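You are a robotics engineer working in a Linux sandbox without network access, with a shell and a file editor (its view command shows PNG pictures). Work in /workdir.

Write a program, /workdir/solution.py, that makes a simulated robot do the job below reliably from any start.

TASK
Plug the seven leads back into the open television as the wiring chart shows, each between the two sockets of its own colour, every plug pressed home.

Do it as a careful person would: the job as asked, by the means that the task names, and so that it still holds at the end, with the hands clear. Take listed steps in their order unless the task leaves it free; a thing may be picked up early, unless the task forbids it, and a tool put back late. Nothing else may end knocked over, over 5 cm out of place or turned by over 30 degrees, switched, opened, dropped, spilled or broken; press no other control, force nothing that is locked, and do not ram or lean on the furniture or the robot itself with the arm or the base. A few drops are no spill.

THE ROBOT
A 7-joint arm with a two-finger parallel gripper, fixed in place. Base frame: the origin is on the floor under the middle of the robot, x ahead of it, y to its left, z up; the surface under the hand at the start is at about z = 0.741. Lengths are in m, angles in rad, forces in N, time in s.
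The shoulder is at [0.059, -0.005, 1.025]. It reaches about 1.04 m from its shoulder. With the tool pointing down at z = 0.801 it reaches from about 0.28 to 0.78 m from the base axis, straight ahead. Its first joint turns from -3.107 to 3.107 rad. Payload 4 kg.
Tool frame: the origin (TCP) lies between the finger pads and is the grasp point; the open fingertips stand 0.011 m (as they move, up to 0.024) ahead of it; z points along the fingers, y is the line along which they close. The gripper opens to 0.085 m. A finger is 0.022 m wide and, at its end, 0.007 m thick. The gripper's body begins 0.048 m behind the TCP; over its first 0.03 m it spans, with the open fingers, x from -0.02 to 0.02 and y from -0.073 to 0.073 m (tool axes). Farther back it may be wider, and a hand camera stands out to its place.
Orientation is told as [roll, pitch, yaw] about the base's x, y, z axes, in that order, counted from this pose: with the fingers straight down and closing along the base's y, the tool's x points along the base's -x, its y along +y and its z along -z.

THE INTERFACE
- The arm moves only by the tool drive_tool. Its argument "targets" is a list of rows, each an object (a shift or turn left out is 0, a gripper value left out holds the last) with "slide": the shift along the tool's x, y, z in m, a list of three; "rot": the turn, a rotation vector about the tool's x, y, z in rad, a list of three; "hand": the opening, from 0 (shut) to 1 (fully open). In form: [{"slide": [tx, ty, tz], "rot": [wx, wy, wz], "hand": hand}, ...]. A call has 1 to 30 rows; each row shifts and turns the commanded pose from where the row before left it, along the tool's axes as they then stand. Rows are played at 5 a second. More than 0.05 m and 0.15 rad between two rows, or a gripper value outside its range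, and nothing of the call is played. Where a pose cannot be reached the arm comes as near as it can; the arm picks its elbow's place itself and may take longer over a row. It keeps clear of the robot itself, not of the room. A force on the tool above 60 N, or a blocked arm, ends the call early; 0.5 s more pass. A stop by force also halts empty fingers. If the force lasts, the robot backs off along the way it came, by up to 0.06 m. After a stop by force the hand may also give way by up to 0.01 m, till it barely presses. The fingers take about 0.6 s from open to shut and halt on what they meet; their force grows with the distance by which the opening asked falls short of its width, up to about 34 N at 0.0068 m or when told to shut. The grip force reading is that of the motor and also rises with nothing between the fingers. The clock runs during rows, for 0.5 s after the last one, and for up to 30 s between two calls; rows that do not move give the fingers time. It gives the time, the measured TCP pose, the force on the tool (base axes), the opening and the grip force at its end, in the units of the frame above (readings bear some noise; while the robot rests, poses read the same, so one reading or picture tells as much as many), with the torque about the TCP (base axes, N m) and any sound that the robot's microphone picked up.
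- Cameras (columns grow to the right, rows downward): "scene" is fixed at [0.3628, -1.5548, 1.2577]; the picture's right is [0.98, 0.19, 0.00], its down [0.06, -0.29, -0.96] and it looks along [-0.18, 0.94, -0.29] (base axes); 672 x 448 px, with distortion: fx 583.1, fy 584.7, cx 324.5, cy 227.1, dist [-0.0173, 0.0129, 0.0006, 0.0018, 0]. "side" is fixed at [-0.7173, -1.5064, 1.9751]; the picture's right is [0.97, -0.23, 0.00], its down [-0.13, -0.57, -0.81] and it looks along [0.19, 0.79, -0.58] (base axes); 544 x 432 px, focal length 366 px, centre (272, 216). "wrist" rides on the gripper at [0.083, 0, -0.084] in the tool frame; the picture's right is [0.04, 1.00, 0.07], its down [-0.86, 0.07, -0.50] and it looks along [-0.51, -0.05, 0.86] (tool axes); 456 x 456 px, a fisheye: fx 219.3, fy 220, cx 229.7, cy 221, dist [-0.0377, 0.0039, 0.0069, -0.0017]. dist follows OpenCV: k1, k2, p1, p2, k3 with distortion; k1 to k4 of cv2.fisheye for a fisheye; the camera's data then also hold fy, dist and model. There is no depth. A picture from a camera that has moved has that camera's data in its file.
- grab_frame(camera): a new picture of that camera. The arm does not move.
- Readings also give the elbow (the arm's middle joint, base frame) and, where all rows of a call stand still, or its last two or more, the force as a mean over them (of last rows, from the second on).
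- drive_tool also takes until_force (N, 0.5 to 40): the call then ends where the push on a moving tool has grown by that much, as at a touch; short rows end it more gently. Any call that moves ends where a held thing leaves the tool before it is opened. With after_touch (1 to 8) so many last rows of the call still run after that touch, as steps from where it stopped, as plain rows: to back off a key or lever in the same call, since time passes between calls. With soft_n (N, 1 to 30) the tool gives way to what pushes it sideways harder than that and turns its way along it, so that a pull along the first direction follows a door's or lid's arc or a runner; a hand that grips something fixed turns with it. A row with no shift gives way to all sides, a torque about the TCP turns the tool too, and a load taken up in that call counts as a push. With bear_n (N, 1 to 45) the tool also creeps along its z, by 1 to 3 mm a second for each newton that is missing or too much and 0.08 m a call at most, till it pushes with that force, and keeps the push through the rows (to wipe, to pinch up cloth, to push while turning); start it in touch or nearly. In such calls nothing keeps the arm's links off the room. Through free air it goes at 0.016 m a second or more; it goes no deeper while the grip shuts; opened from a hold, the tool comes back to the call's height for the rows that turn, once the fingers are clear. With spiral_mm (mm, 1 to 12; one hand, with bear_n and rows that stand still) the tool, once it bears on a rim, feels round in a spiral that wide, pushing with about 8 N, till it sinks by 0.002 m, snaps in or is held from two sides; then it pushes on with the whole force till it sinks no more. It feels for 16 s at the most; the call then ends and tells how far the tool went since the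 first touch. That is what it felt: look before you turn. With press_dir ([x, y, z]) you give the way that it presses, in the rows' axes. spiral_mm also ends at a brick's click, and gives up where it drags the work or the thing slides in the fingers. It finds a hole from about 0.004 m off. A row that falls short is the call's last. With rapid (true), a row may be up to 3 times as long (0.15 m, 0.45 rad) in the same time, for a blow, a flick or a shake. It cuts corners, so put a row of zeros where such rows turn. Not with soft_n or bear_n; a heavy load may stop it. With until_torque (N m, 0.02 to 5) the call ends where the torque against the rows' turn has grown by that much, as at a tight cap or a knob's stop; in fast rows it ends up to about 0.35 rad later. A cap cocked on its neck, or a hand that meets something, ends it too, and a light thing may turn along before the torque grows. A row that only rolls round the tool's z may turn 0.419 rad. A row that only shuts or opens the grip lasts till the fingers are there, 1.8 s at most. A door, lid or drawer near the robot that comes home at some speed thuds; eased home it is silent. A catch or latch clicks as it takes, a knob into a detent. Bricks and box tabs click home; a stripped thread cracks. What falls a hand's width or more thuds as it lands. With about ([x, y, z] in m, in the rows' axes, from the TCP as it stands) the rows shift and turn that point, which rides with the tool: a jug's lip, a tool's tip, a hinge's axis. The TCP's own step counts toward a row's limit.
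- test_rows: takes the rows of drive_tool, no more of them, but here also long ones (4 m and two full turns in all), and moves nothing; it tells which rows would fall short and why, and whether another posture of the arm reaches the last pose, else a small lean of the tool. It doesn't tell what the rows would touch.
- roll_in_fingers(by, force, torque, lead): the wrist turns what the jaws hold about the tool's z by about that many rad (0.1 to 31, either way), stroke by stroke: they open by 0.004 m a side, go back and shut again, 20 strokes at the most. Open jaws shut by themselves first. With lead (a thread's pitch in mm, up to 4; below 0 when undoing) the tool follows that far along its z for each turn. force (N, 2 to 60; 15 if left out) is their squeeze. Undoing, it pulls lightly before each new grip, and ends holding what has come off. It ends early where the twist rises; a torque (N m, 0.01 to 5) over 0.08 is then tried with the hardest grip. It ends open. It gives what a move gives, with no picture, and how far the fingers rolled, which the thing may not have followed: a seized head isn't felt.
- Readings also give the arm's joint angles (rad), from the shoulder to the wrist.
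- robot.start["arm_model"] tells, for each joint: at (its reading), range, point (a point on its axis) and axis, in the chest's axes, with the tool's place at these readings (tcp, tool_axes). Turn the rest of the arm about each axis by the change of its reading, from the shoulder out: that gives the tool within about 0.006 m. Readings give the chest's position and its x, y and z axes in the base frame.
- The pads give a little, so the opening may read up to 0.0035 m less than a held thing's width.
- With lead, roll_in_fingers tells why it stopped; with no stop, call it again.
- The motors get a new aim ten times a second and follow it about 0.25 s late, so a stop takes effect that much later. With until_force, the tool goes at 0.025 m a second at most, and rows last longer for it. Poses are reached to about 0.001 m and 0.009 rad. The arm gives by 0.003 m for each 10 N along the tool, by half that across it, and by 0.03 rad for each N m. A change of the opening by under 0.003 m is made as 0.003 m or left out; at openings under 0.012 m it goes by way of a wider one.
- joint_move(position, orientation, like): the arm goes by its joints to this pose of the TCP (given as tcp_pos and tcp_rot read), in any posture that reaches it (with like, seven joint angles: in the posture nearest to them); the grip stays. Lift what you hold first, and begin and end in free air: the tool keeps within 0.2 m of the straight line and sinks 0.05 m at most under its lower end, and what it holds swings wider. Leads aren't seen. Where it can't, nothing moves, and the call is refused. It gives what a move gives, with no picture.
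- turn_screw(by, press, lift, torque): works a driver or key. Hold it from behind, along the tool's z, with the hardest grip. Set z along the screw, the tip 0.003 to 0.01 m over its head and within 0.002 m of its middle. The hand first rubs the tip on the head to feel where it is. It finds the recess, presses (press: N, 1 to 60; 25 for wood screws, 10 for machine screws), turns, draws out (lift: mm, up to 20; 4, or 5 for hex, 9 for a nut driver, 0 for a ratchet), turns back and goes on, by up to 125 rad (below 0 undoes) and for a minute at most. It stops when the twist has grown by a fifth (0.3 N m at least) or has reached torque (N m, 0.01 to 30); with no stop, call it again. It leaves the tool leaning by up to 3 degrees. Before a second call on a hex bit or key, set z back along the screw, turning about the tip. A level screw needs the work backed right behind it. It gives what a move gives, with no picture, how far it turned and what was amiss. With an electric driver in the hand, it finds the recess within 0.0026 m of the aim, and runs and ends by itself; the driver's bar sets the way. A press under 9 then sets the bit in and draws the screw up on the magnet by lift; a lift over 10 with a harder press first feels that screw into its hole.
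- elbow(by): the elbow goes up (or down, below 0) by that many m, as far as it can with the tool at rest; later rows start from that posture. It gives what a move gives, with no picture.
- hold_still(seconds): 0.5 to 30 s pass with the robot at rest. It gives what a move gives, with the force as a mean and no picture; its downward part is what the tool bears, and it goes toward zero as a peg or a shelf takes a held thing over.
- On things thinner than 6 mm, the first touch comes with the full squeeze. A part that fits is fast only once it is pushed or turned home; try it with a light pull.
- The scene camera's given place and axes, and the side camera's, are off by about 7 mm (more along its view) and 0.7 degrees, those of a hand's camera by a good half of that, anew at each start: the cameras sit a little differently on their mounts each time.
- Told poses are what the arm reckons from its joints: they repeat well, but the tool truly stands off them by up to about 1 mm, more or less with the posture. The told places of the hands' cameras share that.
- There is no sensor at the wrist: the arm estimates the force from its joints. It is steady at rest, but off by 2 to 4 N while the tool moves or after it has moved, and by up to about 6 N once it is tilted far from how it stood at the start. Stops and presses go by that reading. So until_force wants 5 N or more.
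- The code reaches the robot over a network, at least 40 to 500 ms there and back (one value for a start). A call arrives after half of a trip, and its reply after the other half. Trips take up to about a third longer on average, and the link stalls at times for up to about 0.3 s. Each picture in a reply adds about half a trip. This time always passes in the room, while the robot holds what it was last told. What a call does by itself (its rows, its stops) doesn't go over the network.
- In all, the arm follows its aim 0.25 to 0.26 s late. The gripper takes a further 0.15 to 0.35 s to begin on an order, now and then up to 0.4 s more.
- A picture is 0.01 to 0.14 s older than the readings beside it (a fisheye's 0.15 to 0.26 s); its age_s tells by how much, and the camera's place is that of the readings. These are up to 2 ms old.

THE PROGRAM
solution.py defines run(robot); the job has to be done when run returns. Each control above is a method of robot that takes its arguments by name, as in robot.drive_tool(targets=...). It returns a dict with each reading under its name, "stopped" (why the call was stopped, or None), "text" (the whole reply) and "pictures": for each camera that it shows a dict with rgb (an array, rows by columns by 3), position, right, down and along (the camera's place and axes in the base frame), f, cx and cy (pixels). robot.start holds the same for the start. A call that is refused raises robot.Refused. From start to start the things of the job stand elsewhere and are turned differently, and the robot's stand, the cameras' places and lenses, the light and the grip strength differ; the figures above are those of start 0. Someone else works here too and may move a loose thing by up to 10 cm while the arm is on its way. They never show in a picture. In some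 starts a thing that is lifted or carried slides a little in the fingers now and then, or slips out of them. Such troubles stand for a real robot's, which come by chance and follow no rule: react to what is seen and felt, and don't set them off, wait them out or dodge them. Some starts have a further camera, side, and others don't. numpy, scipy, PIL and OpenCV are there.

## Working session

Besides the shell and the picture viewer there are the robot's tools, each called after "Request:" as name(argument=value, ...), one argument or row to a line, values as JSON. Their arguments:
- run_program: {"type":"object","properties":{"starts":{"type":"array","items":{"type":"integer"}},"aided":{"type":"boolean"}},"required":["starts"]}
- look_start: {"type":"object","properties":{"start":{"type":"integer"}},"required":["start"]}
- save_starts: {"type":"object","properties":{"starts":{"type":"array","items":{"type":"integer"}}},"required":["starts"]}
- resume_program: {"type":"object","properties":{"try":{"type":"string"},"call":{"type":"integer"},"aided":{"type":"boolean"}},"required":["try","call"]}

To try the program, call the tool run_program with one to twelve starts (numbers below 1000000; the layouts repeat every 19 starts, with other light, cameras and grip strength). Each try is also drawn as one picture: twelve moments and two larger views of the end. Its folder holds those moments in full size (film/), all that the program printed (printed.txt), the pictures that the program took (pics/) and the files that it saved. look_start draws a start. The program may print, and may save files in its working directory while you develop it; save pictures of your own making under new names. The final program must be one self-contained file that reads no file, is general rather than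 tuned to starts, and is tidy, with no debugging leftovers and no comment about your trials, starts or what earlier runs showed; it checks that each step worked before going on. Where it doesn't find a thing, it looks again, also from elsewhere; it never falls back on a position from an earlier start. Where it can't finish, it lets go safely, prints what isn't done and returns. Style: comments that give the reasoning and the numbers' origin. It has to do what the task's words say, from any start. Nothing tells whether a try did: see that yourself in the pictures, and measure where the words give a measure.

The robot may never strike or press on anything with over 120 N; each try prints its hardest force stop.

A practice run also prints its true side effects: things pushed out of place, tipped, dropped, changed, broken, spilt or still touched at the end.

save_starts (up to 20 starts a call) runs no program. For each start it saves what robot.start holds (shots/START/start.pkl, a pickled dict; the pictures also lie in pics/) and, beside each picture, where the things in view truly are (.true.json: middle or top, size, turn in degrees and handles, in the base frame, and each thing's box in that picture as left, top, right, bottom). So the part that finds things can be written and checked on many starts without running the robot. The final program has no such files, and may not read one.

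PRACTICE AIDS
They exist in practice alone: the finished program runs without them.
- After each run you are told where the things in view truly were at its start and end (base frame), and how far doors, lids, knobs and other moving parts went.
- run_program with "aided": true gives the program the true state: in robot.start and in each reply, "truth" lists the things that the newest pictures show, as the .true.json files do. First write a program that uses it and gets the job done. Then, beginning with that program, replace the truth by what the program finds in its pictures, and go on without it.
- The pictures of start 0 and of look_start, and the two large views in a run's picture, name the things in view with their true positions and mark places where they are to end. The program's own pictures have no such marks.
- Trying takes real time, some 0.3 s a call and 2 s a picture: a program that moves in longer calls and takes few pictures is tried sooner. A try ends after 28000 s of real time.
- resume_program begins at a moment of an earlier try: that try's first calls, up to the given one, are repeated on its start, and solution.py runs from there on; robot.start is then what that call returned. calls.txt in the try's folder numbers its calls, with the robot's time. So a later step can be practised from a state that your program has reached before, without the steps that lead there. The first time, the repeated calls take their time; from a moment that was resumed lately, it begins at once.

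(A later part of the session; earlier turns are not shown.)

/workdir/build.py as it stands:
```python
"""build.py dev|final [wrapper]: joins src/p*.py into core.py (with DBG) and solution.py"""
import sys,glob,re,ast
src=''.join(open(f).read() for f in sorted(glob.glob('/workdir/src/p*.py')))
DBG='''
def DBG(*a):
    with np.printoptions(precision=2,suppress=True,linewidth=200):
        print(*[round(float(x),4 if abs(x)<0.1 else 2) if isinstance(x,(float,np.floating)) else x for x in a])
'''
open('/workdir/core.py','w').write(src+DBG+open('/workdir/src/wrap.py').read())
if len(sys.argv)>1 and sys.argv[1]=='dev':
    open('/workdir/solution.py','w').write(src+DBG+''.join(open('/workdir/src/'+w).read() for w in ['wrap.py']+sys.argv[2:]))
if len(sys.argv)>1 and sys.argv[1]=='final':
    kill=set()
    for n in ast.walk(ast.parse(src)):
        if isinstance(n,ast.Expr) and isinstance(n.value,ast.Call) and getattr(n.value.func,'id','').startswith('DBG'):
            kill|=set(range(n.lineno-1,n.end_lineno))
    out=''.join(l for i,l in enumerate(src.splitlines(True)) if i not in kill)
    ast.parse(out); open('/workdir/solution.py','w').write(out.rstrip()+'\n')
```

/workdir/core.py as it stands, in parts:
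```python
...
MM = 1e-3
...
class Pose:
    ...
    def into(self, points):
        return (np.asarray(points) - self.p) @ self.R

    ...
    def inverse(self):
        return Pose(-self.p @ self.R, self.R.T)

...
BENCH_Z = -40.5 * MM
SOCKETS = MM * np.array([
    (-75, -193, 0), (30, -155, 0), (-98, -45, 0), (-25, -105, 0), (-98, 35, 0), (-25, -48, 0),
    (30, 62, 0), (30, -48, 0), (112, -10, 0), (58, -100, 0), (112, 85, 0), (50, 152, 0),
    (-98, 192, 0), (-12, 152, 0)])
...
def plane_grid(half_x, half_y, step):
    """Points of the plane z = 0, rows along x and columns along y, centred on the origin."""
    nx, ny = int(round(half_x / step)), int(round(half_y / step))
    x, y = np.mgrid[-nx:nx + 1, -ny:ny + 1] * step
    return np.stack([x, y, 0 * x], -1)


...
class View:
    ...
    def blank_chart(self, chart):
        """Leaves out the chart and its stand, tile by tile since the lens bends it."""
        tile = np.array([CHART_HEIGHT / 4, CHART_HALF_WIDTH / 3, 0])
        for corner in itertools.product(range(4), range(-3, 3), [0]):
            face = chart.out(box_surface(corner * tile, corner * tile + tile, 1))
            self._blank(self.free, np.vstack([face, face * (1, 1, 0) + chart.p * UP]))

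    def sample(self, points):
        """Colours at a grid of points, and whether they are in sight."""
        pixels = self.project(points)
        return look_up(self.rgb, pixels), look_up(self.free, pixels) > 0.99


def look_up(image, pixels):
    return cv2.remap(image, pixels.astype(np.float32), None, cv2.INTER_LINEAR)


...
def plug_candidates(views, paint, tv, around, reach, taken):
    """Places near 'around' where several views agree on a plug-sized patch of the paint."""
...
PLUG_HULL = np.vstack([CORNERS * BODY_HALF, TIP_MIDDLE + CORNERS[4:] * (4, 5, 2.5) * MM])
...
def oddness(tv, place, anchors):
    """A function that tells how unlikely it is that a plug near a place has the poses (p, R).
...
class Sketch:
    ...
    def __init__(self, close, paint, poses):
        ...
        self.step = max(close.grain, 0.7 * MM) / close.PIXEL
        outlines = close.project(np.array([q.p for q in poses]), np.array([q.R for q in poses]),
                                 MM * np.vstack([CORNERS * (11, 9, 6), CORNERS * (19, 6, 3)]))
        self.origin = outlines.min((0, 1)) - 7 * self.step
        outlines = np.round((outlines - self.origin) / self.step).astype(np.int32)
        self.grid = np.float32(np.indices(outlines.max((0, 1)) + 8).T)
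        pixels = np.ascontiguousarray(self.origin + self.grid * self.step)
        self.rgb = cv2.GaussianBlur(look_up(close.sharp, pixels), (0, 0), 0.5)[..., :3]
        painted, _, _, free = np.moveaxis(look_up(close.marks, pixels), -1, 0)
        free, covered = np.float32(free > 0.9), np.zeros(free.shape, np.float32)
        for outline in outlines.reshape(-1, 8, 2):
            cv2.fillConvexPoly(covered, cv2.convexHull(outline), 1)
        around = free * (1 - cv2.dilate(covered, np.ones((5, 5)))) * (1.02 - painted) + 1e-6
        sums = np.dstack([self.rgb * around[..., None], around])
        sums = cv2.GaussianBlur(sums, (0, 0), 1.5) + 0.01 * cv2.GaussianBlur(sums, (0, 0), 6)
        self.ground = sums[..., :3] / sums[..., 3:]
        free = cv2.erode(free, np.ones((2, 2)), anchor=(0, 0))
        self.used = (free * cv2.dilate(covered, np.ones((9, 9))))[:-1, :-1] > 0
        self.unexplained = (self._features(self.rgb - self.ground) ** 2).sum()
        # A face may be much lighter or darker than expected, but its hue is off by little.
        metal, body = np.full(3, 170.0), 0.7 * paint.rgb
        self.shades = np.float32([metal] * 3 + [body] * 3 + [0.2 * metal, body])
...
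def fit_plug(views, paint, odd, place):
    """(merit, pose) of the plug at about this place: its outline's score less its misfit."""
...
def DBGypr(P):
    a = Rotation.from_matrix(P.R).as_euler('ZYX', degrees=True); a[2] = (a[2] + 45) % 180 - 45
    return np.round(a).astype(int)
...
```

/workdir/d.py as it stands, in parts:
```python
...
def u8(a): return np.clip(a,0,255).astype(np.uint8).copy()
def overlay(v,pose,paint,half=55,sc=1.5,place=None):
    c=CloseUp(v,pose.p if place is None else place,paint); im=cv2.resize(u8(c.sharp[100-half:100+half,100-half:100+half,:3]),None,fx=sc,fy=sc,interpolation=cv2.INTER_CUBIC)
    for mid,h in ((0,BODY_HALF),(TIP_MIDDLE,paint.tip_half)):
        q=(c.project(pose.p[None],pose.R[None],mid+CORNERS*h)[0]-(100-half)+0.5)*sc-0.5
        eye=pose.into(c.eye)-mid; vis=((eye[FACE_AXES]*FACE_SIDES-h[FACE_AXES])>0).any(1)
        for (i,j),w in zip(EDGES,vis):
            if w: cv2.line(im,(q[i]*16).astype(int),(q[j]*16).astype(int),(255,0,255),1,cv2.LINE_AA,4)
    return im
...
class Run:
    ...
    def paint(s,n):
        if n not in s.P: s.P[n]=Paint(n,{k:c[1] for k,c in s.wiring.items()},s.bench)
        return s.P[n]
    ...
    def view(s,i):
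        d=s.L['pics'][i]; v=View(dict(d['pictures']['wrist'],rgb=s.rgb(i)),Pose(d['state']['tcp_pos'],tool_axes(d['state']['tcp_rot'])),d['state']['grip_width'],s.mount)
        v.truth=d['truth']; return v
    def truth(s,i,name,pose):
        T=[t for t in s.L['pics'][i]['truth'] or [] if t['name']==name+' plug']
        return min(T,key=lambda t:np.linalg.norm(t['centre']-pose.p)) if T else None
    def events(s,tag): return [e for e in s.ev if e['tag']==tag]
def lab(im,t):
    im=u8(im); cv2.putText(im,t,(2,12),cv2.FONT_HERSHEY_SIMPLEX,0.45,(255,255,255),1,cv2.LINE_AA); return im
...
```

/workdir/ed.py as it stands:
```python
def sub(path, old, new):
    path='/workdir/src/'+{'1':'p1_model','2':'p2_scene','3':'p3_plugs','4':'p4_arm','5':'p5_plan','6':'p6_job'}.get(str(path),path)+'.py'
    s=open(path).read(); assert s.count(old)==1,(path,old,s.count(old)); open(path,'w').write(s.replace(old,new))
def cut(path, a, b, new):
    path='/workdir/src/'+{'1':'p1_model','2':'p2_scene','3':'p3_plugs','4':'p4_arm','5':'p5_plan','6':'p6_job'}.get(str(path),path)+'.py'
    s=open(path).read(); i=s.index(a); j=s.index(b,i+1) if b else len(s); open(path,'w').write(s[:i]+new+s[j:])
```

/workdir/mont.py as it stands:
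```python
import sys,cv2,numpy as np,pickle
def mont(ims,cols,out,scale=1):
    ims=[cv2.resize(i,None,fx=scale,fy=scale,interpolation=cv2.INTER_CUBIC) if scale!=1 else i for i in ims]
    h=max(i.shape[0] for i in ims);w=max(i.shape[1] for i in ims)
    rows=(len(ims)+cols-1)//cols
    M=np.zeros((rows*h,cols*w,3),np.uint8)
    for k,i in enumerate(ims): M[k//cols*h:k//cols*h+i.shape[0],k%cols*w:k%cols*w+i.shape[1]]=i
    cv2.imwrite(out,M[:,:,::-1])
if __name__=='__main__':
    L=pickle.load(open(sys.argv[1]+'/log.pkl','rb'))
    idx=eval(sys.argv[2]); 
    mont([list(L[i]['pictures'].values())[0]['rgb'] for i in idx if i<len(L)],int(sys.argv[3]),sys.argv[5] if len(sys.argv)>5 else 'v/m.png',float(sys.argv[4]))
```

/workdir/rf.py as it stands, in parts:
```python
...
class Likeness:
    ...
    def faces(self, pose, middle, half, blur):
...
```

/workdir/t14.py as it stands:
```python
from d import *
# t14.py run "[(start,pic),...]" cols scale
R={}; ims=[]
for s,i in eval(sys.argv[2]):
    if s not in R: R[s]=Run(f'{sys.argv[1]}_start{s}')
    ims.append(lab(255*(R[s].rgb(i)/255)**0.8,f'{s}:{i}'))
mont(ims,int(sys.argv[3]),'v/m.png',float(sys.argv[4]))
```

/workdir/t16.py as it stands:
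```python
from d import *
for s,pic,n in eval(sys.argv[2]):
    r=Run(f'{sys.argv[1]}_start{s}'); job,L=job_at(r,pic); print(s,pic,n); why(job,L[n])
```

View /workdir/v/m.png

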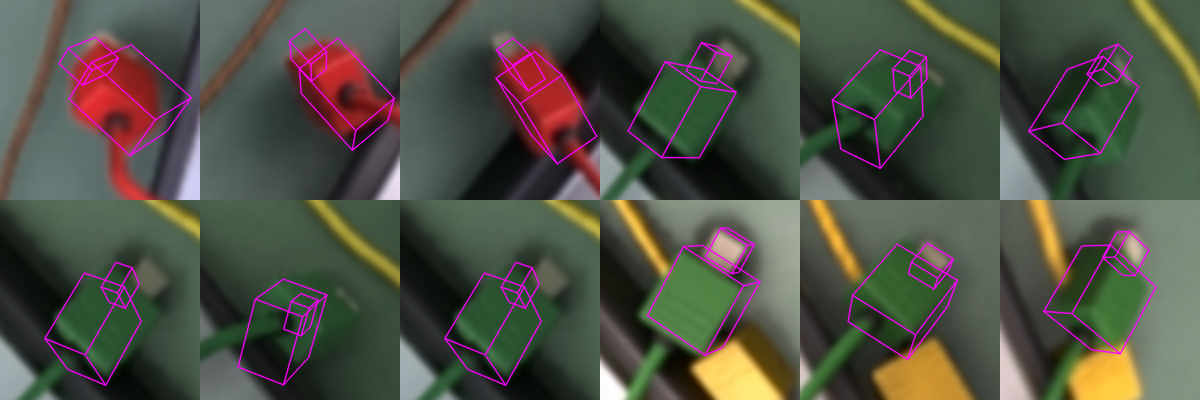

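```bash
cd /workdir && export OMP_NUM_THREADS=1 OPENBLAS_NUM_THREADS=1 && cat > t22.py <<'E'
# refit all logged inspections; errors against truth
from d import *
import core
core.DBG=lambda *a:None
out=[]
for s in eval(sys.argv[2]):
    r=Run(f'{sys.argv[1]}_start{s}')
    for e in r.events('inspect'):
        t=r.truth(e['pic'],e['name'],e['found'][0] if e['found'] else e['guess'])
        if e['n']<2: continue
        if t is not None and np.linalg.norm(t['centre']-(e['found'][0] if e['found'] else e['guess']).p)>0.12: t=None
        if t is None and not e['found']: continue
        place=np.array(t['centre']) if t else e['found'][0].p
        vs=[r.view(i) for i in range(e['pic']-e['n']+1,e['pic']+1)]; P=r.paint(e['name'])
        c=plug_candidates(vs,P,r.tv,place,(0.03,0.03),[])
        c=[x for x in c if np.linalg.norm(x-place)<0.02]
        if not c: print(s,e['pic'],e['name'],'no cand'); continue
        m,q=fit_plug(vs,P,oddness(r.tv,c[0],r.tv.out(SOCKETS[list(e['seated'])])),c[0])
        if t:
            H=q.out(PLUG_HULL); d=(t['centre']-q.out((0.004,0,0)))*1e3; dt=t.get('tilt',0)-np.degrees(np.arccos(-q.R[2,0]))
        else: d=(e['found'][0].p-q.p)*1e3; dt=np.nan
        out.append((s,e['pic'],e['name'],len(e['seated']),m,d,dt,DBGypr(r.tv.inverse()*q),r.tv.into(q.p)*1e3))
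        if np.linalg.norm(d)>2.5 or abs(dt)>5 or m<0.4: print(s,e['pic'],e['name'],len(e['seated']),round(m,2),d.round(1),np.round(dt),out[-1][-2],out[-1][-1].round(),flush=True)
pickle.dump(out,open(sys.argv[3],'wb'))
D=np.array([o[5] for o in out if not np.isnan(o[6])]); print(len(out),'rms',np.sqrt((np.clip(D,-4,4)**2).mean(0)),'tilt',np.sqrt(np.nanmean(np.clip([o[6] for o in out],-10,10)**2)),'merit',np.mean([o[4] for o in out]))
E
(time python3 t22.py 011 "range(7)" v/a.pkl) > v/a.txt 2>&1 &
sleep 3
python3 - <<'E'
from ed import *
sub(3,"""        painted, _, _, free = np.moveaxis(look_up(close.marks, pixels), -1, 0)
""","""        painted, _, black, free = np.moveaxis(look_up(close.marks, pixels), -1, 0)
""")
sub(3,"""        around = free * (1 - cv2.dilate(covered, np.ones((5, 5)))) * (1.02 - painted) + 1e-6
""","""        # The television's black parts count as ground even right by the plug, or else they
        # would pass for its shaded faces.
        black = cv2.erode(np.float32((black > 0.9) & (painted < 0.2)), np.ones((3, 3)))
        around = np.maximum(1 - cv2.dilate(covered, np.ones((5, 5))), 30 * black)
        around = free * around * (1.02 - painted) + 1e-6
""")
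E
python3 build.py; (time python3 t22.py 011 "range(7)" v/b.pkl) > v/b.txt 2>&1; wait; cat v/a.txt v/b.txt
```

```text
0 55 red 1 0.16 [-0.5  1.3 -3.4] -51.0 [71 10 85] [ 26. 230. -22.]
1 75 white 0 0.4 [ 1.   0.1 -0.8] -0.0 [-19   0   0] [ 196. -327.  -33.]
1 83 white 0 0.38 [ 0.4 -0.9 -0.7] 0.0 [-14   0  -1] [ 202. -323.  -34.]
2 39 green 1 0.17 [-0.7  3.9  0.7] -8.0 [-83  37  -4] [ -11. -238.  -28.]
2 63 red 1 0.28 [-1.   0.6  0.3] -1.0 [ 74  45 111] [ 19. 238. -23.]
2 146 brown 0 0.17 [-0.6  0.7  0.2] -1.0 [10 -1  0] [120. 256. -35.]
2 164 brown 0 0.08 [-0.4  0.7 -0.3] 1.0 [10  1  0] [120. 256. -35.]
3 23 green 1 0.17 [0.5 0.8 1.5] -1.0 [-77  27   3] [ -38. -242.  -31.]
3 31 green 1 0.03 [-2.2 -3.3 -0.2] -18.0 [-73  26  85] [  -3. -229.  -27.]
3 31 blue 0 0.46 [-0.8  1.8 -1.3] 11.0 [153  11   3] [  -2. -294.  -32.]
3 44 green 1 -0.03 [ 5.6 -3.5  4.4] 16.0 [-71  43   7] [  -6. -226.  -30.]
3 190 green 1 0.27 [-0.8  1.2  0.5] -1.0 [-122   23  -21] [  -6. -238.  -28.]
4 63 white 0 0.4 [ 0.8 -0.4 -0.2] 1.0 [-11   1   0] [ 181. -350.  -33.]
4 81 blue 1 0.16 [ 7.4 -0.8  1.2] -9.0 [-95  39   1] [  63. -280.  -27.]
6 22 green 1 0.28 [ 1.4 -0.6  2.8] -8.0 [-67  21  -6] [ -34. -239.  -31.]
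6 26 green 1 0.32 [ 1.2 -0.9  1.5] -6.0 [-71  23   0] [ -34. -239.  -30.]
6 30 green 1 0.3 [ 1.1 -0.9  1.3] -6.0 [-70  23   1] [ -34. -239.  -29.]
6 38 green 1 0.36 [ 1.3 -0.2  2. ] -7.0 [-82  17  -8] [ -45. -254.  -32.]
6 62 brown 0 0.1 [ 0.6 -0.2 -1.3] -6.0 [10 -6 40] [106. 277. -34.]
6 70 red 1 0.37 [-0.9  1.  -0.3] 1.0 [ 99  50 -21] [ 12. 233. -24.]
6 134 pink 1 0.17 [-0.2 -0.3  0.2] -3.0 [ 58  37 110] [ 80. 242. -26.]
6 169 brown 1 -1.0 [-0.6 -3.  19.7] nan [11  0  0] [ 70. 156.  17.]
6 242 brown 1 -1.0 [ -4.    0.  -12.6] -88.0 [11  0  0] [-98. 192.  18.]
6 255 brown no cand
6 278 brown 1 -1.0 [ -9.3   4.2 -12.6] -88.0 [11  0  0] [-92. 189.  18.]
210 rms [0.9055 0.7776 0.8803] tilt 2.4681719040699113 merit 0.5937132776910388

real	7m51.698s
user	7m45.224s
sys	0m3.487s
0 55 red 1 0.34 [-0.2 -0.9 -0.8] -1.0 [62 60 93] [ 26. 234. -22.]
1 75 white 0 0.4 [ 1.   0.1 -0.8] -0.0 [-19   0   0] [ 196. -327.  -33.]
1 83 white 0 0.38 [ 0.4 -0.9 -0.7] 0.0 [-14   0  -1] [ 202. -323.  -34.]
2 39 green 1 0.21 [-0.8  3.9  0.7] -8.0 [-83  37  -4] [ -11. -238.  -28.]
2 63 red 1 0.3 [-1.   0.7  0.2] -2.0 [ 74  44 112] [ 19. 238. -23.]
2 146 brown 0 0.18 [-0.7  0.7  0.1] -0.0 [11  0  0] [120. 256. -35.]
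2 164 brown 0 0.08 [-0.5  0.7 -0.2] 0.0 [10  0 -1] [120. 256. -35.]
3 23 green 1 0.18 [0.6 0.8 1.4] -1.0 [-77  27   3] [ -38. -242.  -31.]
3 31 green 1 0.12 [-1.3  0.2 -1. ] 2.0 [-82  46   4] [  -4. -233.  -25.]
3 44 green 1 -0.22 [ 4.   8.1 -6.3] 5.0 [-87  33  77] [  -7. -237.  -20.]
3 190 green 1 0.31 [-1.   1.2  0.5] -1.0 [-122   23  -21] [  -6. -238.  -28.]
4 63 white 0 0.4 [ 0.8 -0.4 -0.2] 1.0 [-11   1   0] [ 181. -350.  -33.]
4 81 blue 1 0.16 [ 7.4 -0.7  1.1] -9.0 [-95  39   1] [  63. -280.  -27.]
6 22 green 1 0.27 [-0.7 -1.   1. ] -2.0 [-70  27  16] [ -32. -239.  -29.]
6 26 green 1 0.34 [ 0.3 -0.8  1.2] -3.0 [-72  26   3] [ -33. -239.  -29.]
6 30 green 1 0.33 [-0.2 -0.9  0.7] -2.0 [-72  27   8] [ -32. -239.  -29.]
6 38 green 1 0.31 [ 0.2 -0.2  0.8] -1.0 [-88  23  -4] [ -44. -254.  -31.]
6 62 brown 0 0.1 [ 0.6 -0.2 -1.3] -6.0 [10 -6 40] [106. 277. -34.]
6 134 pink 1 0.22 [-0.1 -0.5 -0.1] -3.0 [ 59  38 111] [ 80. 243. -26.]
6 169 brown 1 -1.0 [-0.6 -3.  19.7] nan [11  0  0] [ 70. 156.  17.]
6 242 brown 1 -1.0 [ -4.    0.  -12.6] -88.0 [11  0  0] [-98. 192.  18.]
6 255 brown no cand
6 278 brown 1 -1.0 [ -9.3   4.2 -12.6] -88.0 [11  0  0] [-92. 189.  18.]
210 rms [0.8757 0.7443 0.798 ] tilt 1.8080924248889705 merit 0.6000418284732479

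real	7m51.065s
user	7m44.755s
sys	0m3.454s
```

```bash
cd /workdir && export OMP_NUM_THREADS=1 OPENBLAS_NUM_THREADS=1 && cat > t23.py <<'E'
from d import *
ims=[]
for s,pic,n in eval(sys.argv[2]):
    r=Run(f'{sys.argv[1]}_start{s}'); e=[e for e in r.events('inspect') if e['pic']==pic and e['name']==n][0]
    t=r.truth(pic,n,e['found'][0] if e['found'] else e['guess']); g=(e['found'][0] if e['found'] else e['guess']).p
    place=np.array(t['centre']) if t and np.linalg.norm(t['centre']-g)<0.12 else g
    vs=[r.view(i) for i in range(pic-e['n']+1,pic+1)]; P=r.paint(n)
    c=plug_candidates(vs,P,r.tv,place,(0.03,0.03),[]); c=[x for x in c if np.linalg.norm(x-place)<0.02]+[place]
    m,q=fit_plug(vs,P,oddness(r.tv,c[0],r.tv.out(SOCKETS[list(e['seated'])])),c[0]); print(s,n,len(c),round(m,2),(r.tv.into(q.p)*1e3).round(),DBGypr(r.tv.inverse()*q))
    for v in (vs*2)[:3]: ims.append(overlay(v,q,P,50,2,place))
mont(ims,6,'v/m.png',1)
E
python3 t23.py 011 "[(2,164,'brown'),(6,62,'brown'),(4,81,'blue'),(2,39,'green'),(6,134,'pink'),(3,23,'green')]"
```

```text
   fit 3 0.64 0.56 [536.9  247.53 737.2 ]
2 brown 2 0.08 [120. 256. -35.] [10  0 -1]
   fit 2 0.59 0.48 [577.44 152.3  742.85]
6 brown 2 0.1 [106. 277. -34.] [10 -6 40]
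   fit 3 0.57 0.41 [ 489.23 -491.28  757.43]
4 blue 2 0.16 [  63. -280.  -27.] [-95  39   1]
   fit 3 0.55 0.34 [ 546.53 -262.99  743.71]
2 green 2 0.21 [ -11. -238.  -28.] [-83  37  -4]
   fit 3 0.52 0.31 [545.93 123.18 750.54]
6 pink 2 0.22 [ 80. 243. -26.] [ 59  38 111]
   fit 3 0.73 0.55 [ 485.74 -206.62  742.42]
3 green 2 0.18 [ -38. -242.  -31.] [-77  27   3]
```

View /workdir/v/m.png

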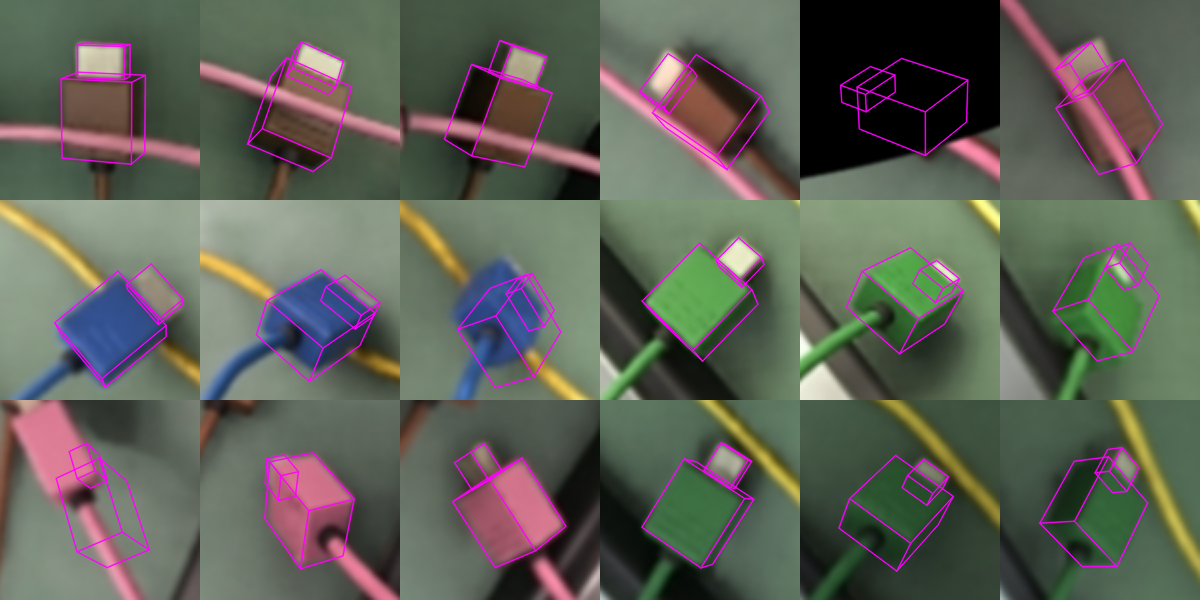

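```bash
cd /workdir && export OMP_NUM_THREADS=1 OPENBLAS_NUM_THREADS=1 && python3 t16.py 011 "[(2,174,'pink'),(1,57,'red'),(6,102,'yellow'),(6,22,'green'),(1,208,'blue')]"; cat t15.py; python3 t15.py 011 "range(7)" 2>&1 | tail -70
```

```text
2 174 pink
 plug [0.4827 0.2071 0.7438] [ 57. 232. -28.] [43 25 92]
 firm [] rough []
  S {}
  G {}
1 57 red
 plug [0.605  0.0084 0.7558] [ 30. 236. -30.] [151  19  90]
 firm [] rough []
  S {}
  G {}
6 102 yellow
 plug [ 0.2585 -0.3039  0.7476] [-117. -233.  -28.] [-78  30  12]
 firm [(np.float64(3.0), 18, 30), (np.float64(5.0), 18, -48)] rough []
  S {'reach grasp': 8, 'arm': 4, 'endclear': 4}
  G {}
6 22 green
 plug [ 0.3389 -0.3268  0.7447] [ -34. -239.  -31.] [-68  21  -5]
 firm [] rough []
  S {}
  G {}
1 208 blue
 plug [ 0.571  -0.6691  0.7546] [ 156. -431.  -30.] [76 -1 50]
 firm [(np.float64(5.7), 12, 42), (np.float64(6.1), 12, -45)] rough [(1.7, 4), (1.7, 4)]
  S {'reach grasp': 10, 'endclear': 6}
  G {'arm': 20}
from d import *
rows=[]
for s in eval(sys.argv[2]):
    try: r=Run(f'{sys.argv[1]}_start{s}')
    except Exception: continue
    first=None; pend=None
    for e in r.ev:
        if e['tag']=='plan':
            if pend is not None:
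                ph=e['held']; pend[1]+=' -> %s w%d s%d'%('S' if e['socket'] is not None else 'G',e['width']*1e3,np.degrees(np.arctan2(ph.R[0,0],ph.R[2,0]))); pend=None
            plan=e
        if e['tag']=='press' and plan['lying'] is not None: first=plan
        if e['tag']=='inspect' and first is not None and first['socket'] in e['seated']:
            k=first['socket']; end=first['home']*first['held'].inverse(); ph=first['held']
            want=r.tv.into(first['lying'].p)-SOCKETS[k]
            txt='%d %s s%d lean%+.1f want %4d'%(s,(SOCKETS[k][:2]*1e3).astype(int),np.degrees(np.arctan2(ph.R[0,0],ph.R[2,0])),(-end.R[:,2]@r.tv.R)[0],np.degrees(azimuth(want)))
            for q in e['found']:
                d=r.tv.into(q.p)-SOCKETS[k]; txt+=' got az %4d r %d z %d ypr %s'%(np.degrees(azimuth(d)),np.hypot(*d[:2])*1e3,d[2]*1e3,DBGypr(r.tv.inverse()*q))
            pend=[e['name'],txt]; rows.append(pend); first=None
for n,t in sorted(rows): print(n,' '.join(t.split()))
blue 0 [ 58 -100] s27 lean+0.5 want -95 got az -106 r 187 z -28 ypr [-87 23 4] -> S w18 s21
blue 2 [ 58 -100] s33 lean-0.0 want -91 got az -63 r 158 z -29 ypr [-98 27 -3] -> S w18 s-44
blue 3 [ 58 -100] s-51 lean-0.8 want -101 got az -89 r 171 z -29 ypr [-126 10 -34] -> S w18 s-50
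blue 4 [ 58 -100] s18 lean+0.3 want -90 got az -96 r 185 z -28 ypr [-74 30 8] -> S w18 s18
blue 5 [ 58 -100] s27 lean+0.5 want -89 got az -94 r 184 z -29 ypr [-73 21 6] -> S w18 s21
blue 6 [ 58 -100] s26 lean+0.5 want -89 got az -102 r 179 z -31 ypr [-68 14 -2] -> S w18 s33
brown 0 [-98 192] s36 lean+0.6 want 84 got az 102 r 161 z -29 ypr [ 62 2 134] -> G w21 s-88
brown 1 [-98 192] s48 lean+0.7 want 83 got az 97 r 157 z -32 ypr [57 19 1] -> S w18 s-45
brown 2 [-98 192] s26 lean+0.5 want 83 got az 104 r 126 z -31 ypr [ 2 -1 79] -> G w15 s-90
brown 3 [-98 192] s39 lean+0.6 want 84 got az 103 r 159 z -29 ypr [ 63 16 -15] -> G w20 s-74
brown 5 [-98 192] s-57 lean+0.8 want 84 got az 111 r 169 z -31 ypr [76 21 0] -> S w18 s-45
brown 6 [-98 192] s36 lean+0.6 want 84 got az 101 r 160 z -30 ypr [ 61 4 -38] -> S w12 s-45
green 0 [-25 -48] s26 lean+0.5 want -89 got az -96 r 194 z -29 ypr [-78 30 4] -> S w18 s44
green 1 [-25 -48] s36 lean+0.6 want -90 got az -108 r 198 z -28 ypr [-83 35 -2] -> S w18 s-45
green 2 [-25 -48] s21 lean+0.4 want -90 got az -90 r 195 z -30 ypr [-64 27 -3] -> S w18 s-51
green 3 [-25 -48] s26 lean+0.5 want -89 got az -93 r 194 z -30 ypr [-77 27 4] -> S w18 s-45
green 4 [-25 -48] s18 lean+0.3 want -90 got az -97 r 202 z -30 ypr [-83 27 -4] -> S w18 s-45
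green 5 [-25 -48] s27 lean+0.5 want -90 got az -107 r 200 z -29 ypr [-82 33 -1] -> S w18 s42
green 6 [-25 -48] s26 lean+0.5 want -84 got az -92 r 191 z -30 ypr [-68 21 -5] -> S w18 s-59
pink 0 [ 50 152] s27 lean+0.5 want 89 got az 109 r 160 z -30 ypr [71 14 -9] -> S w18 s24
pink 1 [ 50 152] s18 lean+0.3 want 89 got az 110 r 151 z -31 ypr [64 2 90] -> S w12 s48
pink 2 [112 85] s44 lean+0.0 want 89 got az 110 r 156 z -28 ypr [43 25 92] -> S w18 s-57
pink 3 [ 50 152] s26 lean+0.5 want 90 got az 108 r 160 z -30 ypr [72 18 -2] -> S w18 s21
pink 4 [ 50 152] s26 lean+0.5 want 90 got az 110 r 160 z -34 ypr [ 72 16 -17] -> S w18 s24
pink 5 [112 85] s26 lean-0.5 want 90 got az 76 r 161 z -26 ypr [106 16 70] -> S w12 s-57
pink 6 [112 85] s24 lean+0.4 want 90 got az 110 r 170 z -31 ypr [78 26 0] -> S w18 s26
red 0 [30 62] s27 lean+0.5 want 90 got az 93 r 188 z -28 ypr [ 73 18 -11] -> S w18 s39
red 1 [30 62] s18 lean-0.3 want 95 got az 89 r 173 z -29 ypr [151 19 90] -> S w18 s26
red 2 [30 62] s33 lean+0.5 want 89 got az 95 r 190 z -29 ypr [77 21 -2] -> S w18 s32
red 3 [30 62] s26 lean+0.5 want 83 got az 90 r 183 z -27 ypr [ 63 20 102] -> S w12 s48
red 4 [30 62] s26 lean+0.5 want 84 got az 90 r 189 z -33 ypr [66 27 7] -> S w18 s45
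red 5 [30 62] s36 lean+0.6 want 89 got az 102 r 190 z -29 ypr [83 26 5] -> S w18 s36
red 6 [30 62] s36 lean+0.6 want 89 got az 92 r 187 z -31 ypr [66 23 0] -> G w18 s-66
white 0 [ 30 -155] s27 lean+0.5 want -89 got az -104 r 177 z -32 ypr [-64 6 1] -> S w18 s33
white 1 [ 30 -155] s26 lean-0.5 want -89 got az -81 r 167 z -31 ypr [-118 0 90] -> S w12 s39
white 2 [ 30 -155] s26 lean+0.5 want -91 got az -112 r 177 z -29 ypr [-72 3 59] -> S w12 s38
white 3 [ 30 -155] s26 lean+0.5 want -89 got az -103 r 176 z -33 ypr [-63 12 1] -> S w18 s26
white 4 [ 30 -155] s26 lean+0.5 want -90 got az -99 r 175 z -28 ypr [-60 1 63] -> S w12 s38
white 5 [ 30 -155] s27 lean+0.5 want -90 got az -99 r 179 z -34 ypr [-61 7 0] -> S w18 s33
white 6 [ 30 -155] s26 lean+0.5 want -89 got az -95 r 170 z -30 ypr [-60 0 90] -> S w12 s38
yellow 0 [ -25 -105] s26 lean+0.5 want -89 got az -105 r 165 z -28 ypr [-65 18 22] -> S w18 s-45
yellow 1 [ -25 -105] s-44 lean-0.7 want -89 got az -70 r 163 z -27 ypr [-116 13 120] -> S w12 s-54
yellow 2 [ -25 -105] s39 lean-0.6 want -91 got az -77 r 170 z -31 ypr [-109 15 -2] -> S w18 s-44
yellow 3 [ -25 -105] s17 lean+0.3 want -90 got az -99 r 168 z -27 ypr [-62 25 35] -> S w18 s-44
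yellow 4 [ -25 -105] s26 lean-0.5 want -89 got az -80 r 174 z -32 ypr [-112 11 -1] -> S w18 s-47
yellow 5 [ -25 -105] s32 lean+0.5 want -89 got az -103 r 170 z -29 ypr [-66 26 14] -> S w18 s21
yellow 6 [-98 -45] s-48 lean+0.7 want -84 got az -95 r 188 z -28 ypr [-78 30 12] -> S w18 s26
```

```bash
cd /workdir && cat t9.py; ls runs/011_start3; ls runs/011_start3/film | head -20; ls shots
```

```text
# offline planner dry run
from d import *
import core,io,contextlib
class FR:
    Refused=Exception
for s in eval(sys.argv[1]):
    tv,m,ch,col,P,vs=scene(s); r=FR(); r.start=pickle.load(open(f'shots/{s}/start.pkl','rb'))
    job=Job(r); job.room=Room(tv,ch); job.leads=sorted([Lead(n,col[n][0],P[n]) for n in col],key=lambda lead: abs(SOCKETS[lead.sockets, 1].mean()))
    f=f'v/loose{s}.pkl'
    if os.path.exists(f) and len(sys.argv)<3:
        for l,x in zip(job.leads,pickle.load(open(f,'rb'))): l.loose=x
    else:
        with open(f'v/spot{s}.txt','w') as o, contextlib.redirect_stdout(o):
            for l in job.leads: print(l.name); job.spot(l,vs)
        pickle.dump([l.loose for l in job.leads],open(f,'wb'))
    print('START',s,tv.p,[len(l.loose) for l in job.leads])
    for l in job.leads:
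        for k in range(4):
            if len(l.seated)==2: break
            t=time.time(); o=io.StringIO()
            try:
                with contextlib.redirect_stdout(o): plan=job.plan(l)
            except Setback as e: print(l.name,k,e); break
            L=o.getvalue().splitlines(); print(l.name[:3],len(l.seated),f'{time.time()-t:.0f}s',' '.join(L[-2].split()[2:]+L[-1].split()).replace('lying None ','').replace('orbit None','').replace('[ ','[').replace('margin','m').replace('brush','b'))
            l.loose=[plan.lying] if plan.lying else []
            if plan.socket is None: l.loose.append(plan.home)
            else: l.seated.append(plan.socket)
        l.seated=list(l.sockets); l.loose=[]
calls.txt
film
film.png
log.pkl
pics
printed.txt
solution.py
00_0s.png
01_61s.png
02_122s.png
03_208s.png
04_303s.png
05_493s.png
06_692s.png
07_1014s.png
08_1204s.png
09_1480s.png
10_1741s.png
11_2127s.png
0
1
2
3
4
5
6
7
```

```bash
cd /workdir && export OMP_NUM_THREADS=1 OPENBLAS_NUM_THREADS=1 && cat > t24.py <<'E'
from d import *
ims=[]
for s in eval(sys.argv[2]):
    r=Run(f'{sys.argv[1]}_start{s}'); n=r.ev[0]['pic']; vs=[r.view(i) for i in range(n-6,n+5)]
    for v in vs: v.blank_chart(r.chart)
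    pts=r.tv.out(plane_grid(0.26,0.52,1.6*MM)+(0.06,0,BENCH_Z+0.002)); tot,w=0,1e-9
    for v in vs:
        rgb,seen=v.sample(pts); k=(seen/np.linalg.norm(pts-v.camera.p,axis=-1)**16)[...,None]; tot=tot+rgb*k; w=w+k
    im=u8((tot/w)[::-1,::-1]); ims.append(lab(im,str(s)))
mont(ims,2,'v/m.png',1)
E
python3 t24.py 011 "[4,2,6,1]"; grep -n "brown" runs/011_start4/printed.txt | cut -c1-230 | head -40
```

```text
160:   seen brown 3 [array([ -2.7, 264. , -34.5]), array([ -3.6, 265.3, -34.5])] [array([147,   0,   0])] ['TRUE-est [ 0.1 -0.7 -4.6] tilt 90']
437:== brown 0 t 1621.0 pic 118 call 807 real 1939 cpu 100
445:   seen brown 3 [array([200. , 135.5, -34.5]), array([201. , 134.6, -34.5])] [array([-31,   0,   0])] ['TRUE-est [-0.3  0.3 -3. ] tilt 90']
458:brown lead: the lead was held back or lost on the way
459:== brown 0 t 1711.2 pic 126 call 846 real 2046 cpu 104
473:brown lead: there is no way to take its plug
474:== brown 0 t 1782.6 pic 137 call 885 real 2103 cpu 116
477:brown lead: there is no way to take its plug
478:== brown 0 t 1797.8 pic 138 call 888 real 2112 cpu 116
481:brown lead: there is no way to take its plug
482:== brown 0 t 1800.9 pic 139 call 891 real 2115 cpu 117
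485:brown lead: there is no way to take its plug
569:== brown 0 t 2106.3 pic 171 call 1067 real 2490 cpu 127
572:brown lead: there is no way to take its plug
573:== brown 0 t 2112.0 pic 172 call 1070 real 2494 cpu 128
576:brown lead: there is no way to take its plug
577:== brown 0 t 2115.1 pic 173 call 1073 real 2497 cpu 129
580:brown lead: there is no way to take its plug
581:== brown 0 t 2118.0 pic 174 call 1076 real 2499 cpu 129
584:brown lead: there is no way to take its plug
585:== brown 0 t 2121.0 pic 175 call 1079 real 2501 cpu 130
588:brown lead: there is no way to take its plug
593:seated {'green': 2, 'red': 2, 'blue': 2, 'yellow': 2, 'pink': 2, 'brown': 0, 'white': 2}
```

View /workdir/v/m.png

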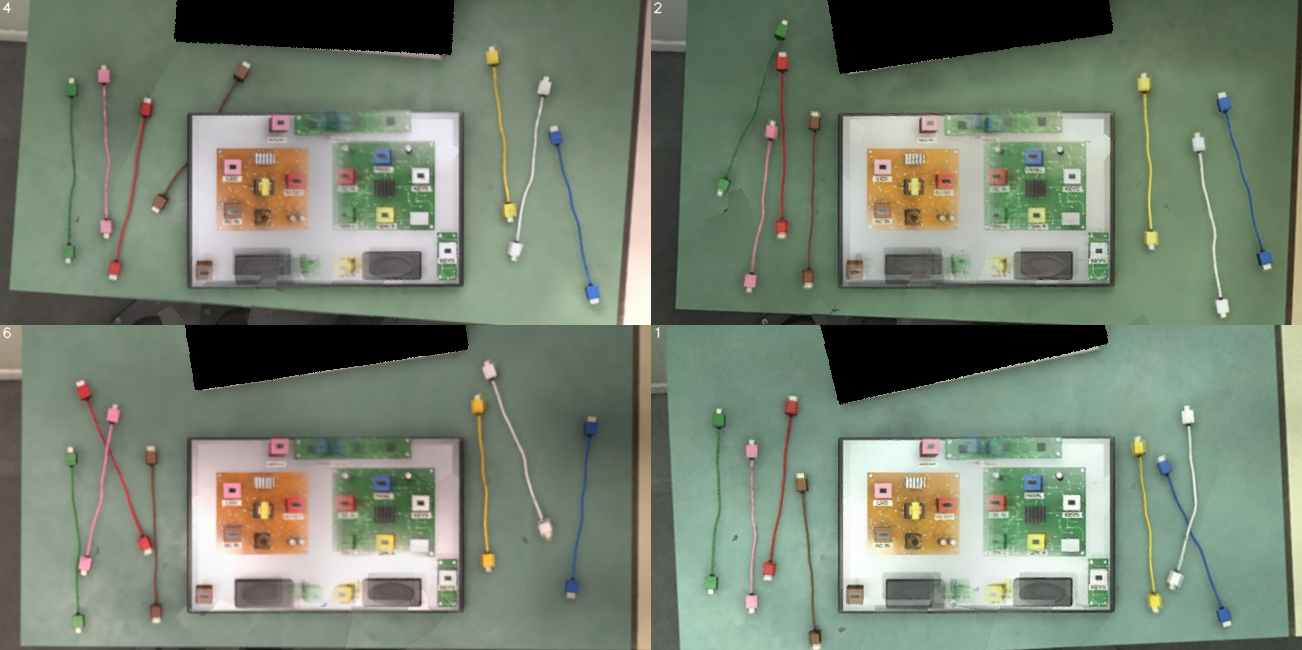

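```bash
cd /workdir && export OMP_NUM_THREADS=1 OPENBLAS_NUM_THREADS=1 && sed -n 437,476p runs/011_start4/printed.txt | grep -v "fit\|option" | cut -c1-260; cat t17.py; python3 t17.py 011 "[(4,828,846)]"; python3 -c "
from d import *
r=Run('011_start4'); print(r.tv.R, r.tv.p); print([t for t in r.L['start']['truth'] if 'tele' in t['name']])
for i in (118,126,137,200):
  print([t for t in r.L['pics'][min(i,len(r.L['pics'])-1)]['truth'] if 'tele' in t['name'] or 'brown' in t['name']])
"; python3 t14.py 011 "[(4,118),(4,126)]" 2 1.3
```

```text
== brown 0 t 1621.0 pic 118 call 807 real 1939 cpu 100
   posture -0.11 32
   tv shift [ 1.56 -0.46  0.  ] -0.0005
   tv shift [-0.3  -0.03  0.  ] -0.0006
   plan 4.66 plug [200 136] socket [-98 192] w 18 slant 45 g 3.01 lean [0.7 0. ] lying [-77 391] yaw 0.59 orbit None
   seen brown 3 [array([200. , 135.5, -34.5]), array([201. , 134.6, -34.5])] [array([-31,   0,   0])] ['TRUE-est [-0.3  0.3 -3. ] tilt 90']
   plan 4.65 plug [201 135] socket [-98 192] w 18 slant 45 g 3.01 lean [0.7 0. ] lying [-77 391] yaw 0.55 orbit None
   posture -0.0207 18
   near 0.02 0.11 [-1.42  1.05 -0.05] [-31   1  -1] False [-0.26 -0.16 20.37] TRUE-est [ 1.5  0.4 -2.8] tilt 90
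   near 0 0.11 [-0.11 -0.23 -0.11] [-31   1  -4] False [0.46 0.28 0.07] TRUE-est [ 1.5  0.8 -2.7] tilt 90
   width 0.0178 wanted 0.018 [-3.   1.   0.1]
   held 0.25 [ 0.03 -0.67  0.01] [0.02 0.23 0.15] 0.0178 TRUE-est [ 0.8  1.3 -2.7] tilt 90
   carry stop stopped in row 9: the force on the tool changed by as much as was asked; the commanded pose now lies on the row's line, as far along as the tool got [-1.5  1.2 -5.1] 0.0178 [-0.51  0.77 -0.91  1.76 -1.77 -0.94  1.41]
   plan 16.08 plug [201 135] GROUND [160 300] w 18 slant 44 g 3.01 lean [-0.7  0. ] lying [-88 300] yaw 0.54 orbit None
   withdrew True [-0.1 -1.1 -2.2]
brown lead: the lead was held back or lost on the way
== brown 0 t 1711.2 pic 126 call 846 real 2046 cpu 104
   tv shift [ 6.21 -3.63  0.  ] -0.0305
   tv shift [-0.01 -0.26  0.  ] 0.0
   posture -0.0385 33
   posture 0.0577 0
   posture 0.0374 29
   posture 0.0728 31
   plan none
brown lead: there is no way to take its plug
== brown 0 t 1782.6 pic 137 call 885 real 2103 cpu 116
   tv shift [-0.24  0.02  0.  ] 0.0003
   plan none
from d import *
np.set_printoptions(precision=2)
for s,a,b in eval(sys.argv[2]):
    r=Run(f'{sys.argv[1]}_start{s}'); print('#',s)
    for i in range(a,b):
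        c=r.L['calls'][i]
        if c[0]=='grab_frame': continue
        if len(c)<3: print(i,c[0],'REFUSED'); continue
        o=c[2]; print(i,c[0][:5],c[1].get('targets',''),c[1].get('until_force',''),(r.tv.into(o['tcp_pos'])*1e3).round(1),np.array(o['tcp_rot']),o['ft_force'],o['grip_width'],np.array(o['joint angles']) if len(sys.argv)>3 else '',(o['stopped'] or '')[:30],o.get('heard') or '')
# 4
828 drive 4  [188.  144.2  46.2] [-0.    0.77  2.47] [-1.6, -0.8, 0.1] 0.0336   
829 drive 3 8 [187.5 143.3   6.1] [0.01 0.78 2.49] [-2.1, 0.6, -0.2] 0.0336   
830 drive 1  [187.5 143.2   6.5] [0.01 0.78 2.49] [-2.0, 0.5, -0.1] 0.0336   
832 drive 1  [186.  143.8   5.4] [-0.    0.78  2.48] [-1.0, 1.2, -0.2] 0.0336   
833 drive 2 8 [186.6 144.5 -14.1] [-0.    0.78  2.48] [-3.0, 1.1, 0.0] 0.0336   
834 drive 1  [186.7 144.4 -13.8] [-0.    0.78  2.48] [-2.9, 1.0, 0.0] 0.0336   
836 drive 2  [186.7 144.4 -13.8] [-0.    0.78  2.48] [-3.0, 1.0, 0.1] 0.0178   
837 drive 1  [186.7 144.4 -13.8] [-0.    0.78  2.48] [-2.9, 1.0, 0.1] 0.0178   
839 drive 18 15 [158.7 162.5 102. ] [-0.03  0.53  2.48] [-1.5, 1.2, -5.1] 0.0178  stopped in row 9: the force on 
840 drive 30 15 [144.2 169.7 195. ] [-0.05  0.33  2.47] [-1.8, 1.1, -0.7] 0.0  stopped in row 7: the held thi 
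841 drive 9 8 [144.5 167.7  39.3] [-0.05  0.33  2.47] [-1.1, -0.2, -0.6] 0.0   
842 drive 2  [144.5 167.7  39.4] [-0.05  0.33  2.47] [-1.2, -0.1, -0.5] 0.022   
843 drive 2 8 [144.6 168.6  79.9] [-0.05  0.33  2.47] [-1.7, -0.9, -0.3] 0.022   
844 drive 3 10 [144.  169.3 138.6] [-0.08  0.25  2.47] [-0.1, -1.1, -2.2] 0.022   
845 drive 2  [143.7 169.4 196.8] [-0.11  0.16  2.47] [-1.6, 1.2, -1.3] 0.022   
[[ 0.9929  0.1189  0.0012]
 [-0.1189  0.9929 -0.0087]
 [-0.0022  0.0085  1.    ]] [ 0.4598 -0.2063  0.7868]
[]
[{'name': 'brown lead', 'centre': [0.581, -0.021, 0.747], 'corners': [[0.667, -0.089, 0.75], [0.497, 0.05, 0.75], [0.497, 0.05, 0.75], [0.667, -0.089, 0.75]], 'top_z': 0.751}, {'name': 'brown plug', 'centre': [0.485, 0.061, 0.75], 'size': [0.018, 0.012, 0.028], 'yaw': -131.0, 'tilt': 90, 'foot_top_z': [0.744, 0.756]}, {'name': 'brown plug', 'centre': [0.68, -0.099, 0.75], 'size': [0.018, 0.012, 0.028], 'yaw': -128.0, 'tilt': 90, 'foot_top_z': [0.744, 0.756]}]
[{'name': 'brown lead', 'centre': [0.632, -0.051, 0.784], 'corners': [[0.665, -0.054, 0.792], [0.63, -0.015, 0.75], [0.579, -0.072, 0.779], [0.579, -0.072, 0.779]], 'top_z': 0.819}, {'name': 'brown plug', 'centre': [0.632, 0.001, 0.752], 'size': [0.018, 0.012, 0.028], 'yaw': 171.0, 'tilt': 97, 'foot_top_z': [0.744, 0.76]}, {'name': 'brown plug', 'centre': [0.564, -0.075, 0.782], 'size': [0.018, 0.012, 0.028], 'yaw': -81.0, 'tilt': 102, 'foot_top_z': [0.773, 0.791]}]
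[{'name': 'brown lead', 'centre': [0.632, -0.051, 0.784], 'corners': [[0.665, -0.054, 0.792], [0.63, -0.015, 0.75], [0.579, -0.072, 0.779], [0.579, -0.072, 0.779]], 'top_z': 0.819}, {'name': 'brown plug', 'centre': [0.632, 0.001, 0.752], 'size': [0.018, 0.012, 0.028], 'yaw': 171.0, 'tilt': 97, 'foot_top_z': [0.744, 0.76]}, {'name': 'brown plug', 'centre': [0.564, -0.075, 0.782], 'size': [0.018, 0.012, 0.028], 'yaw': -81.0, 'tilt': 102, 'foot_top_z': [0.773, 0.791]}]
[{'name': 'brown lead', 'centre': [0.632, -0.05, 0.784], 'corners': [[0.665, -0.054, 0.792], [0.63, -0.015, 0.75], [0.58, -0.072, 0.779], [0.58, -0.072, 0.779]], 'top_z': 0.819}, {'name': 'brown plug', 'centre': [0.564, -0.075, 0.782], 'size': [0.018, 0.012, 0.028], 'yaw': -80.0, 'tilt': 100, 'foot_top_z': [0.773, 0.791]}]
```

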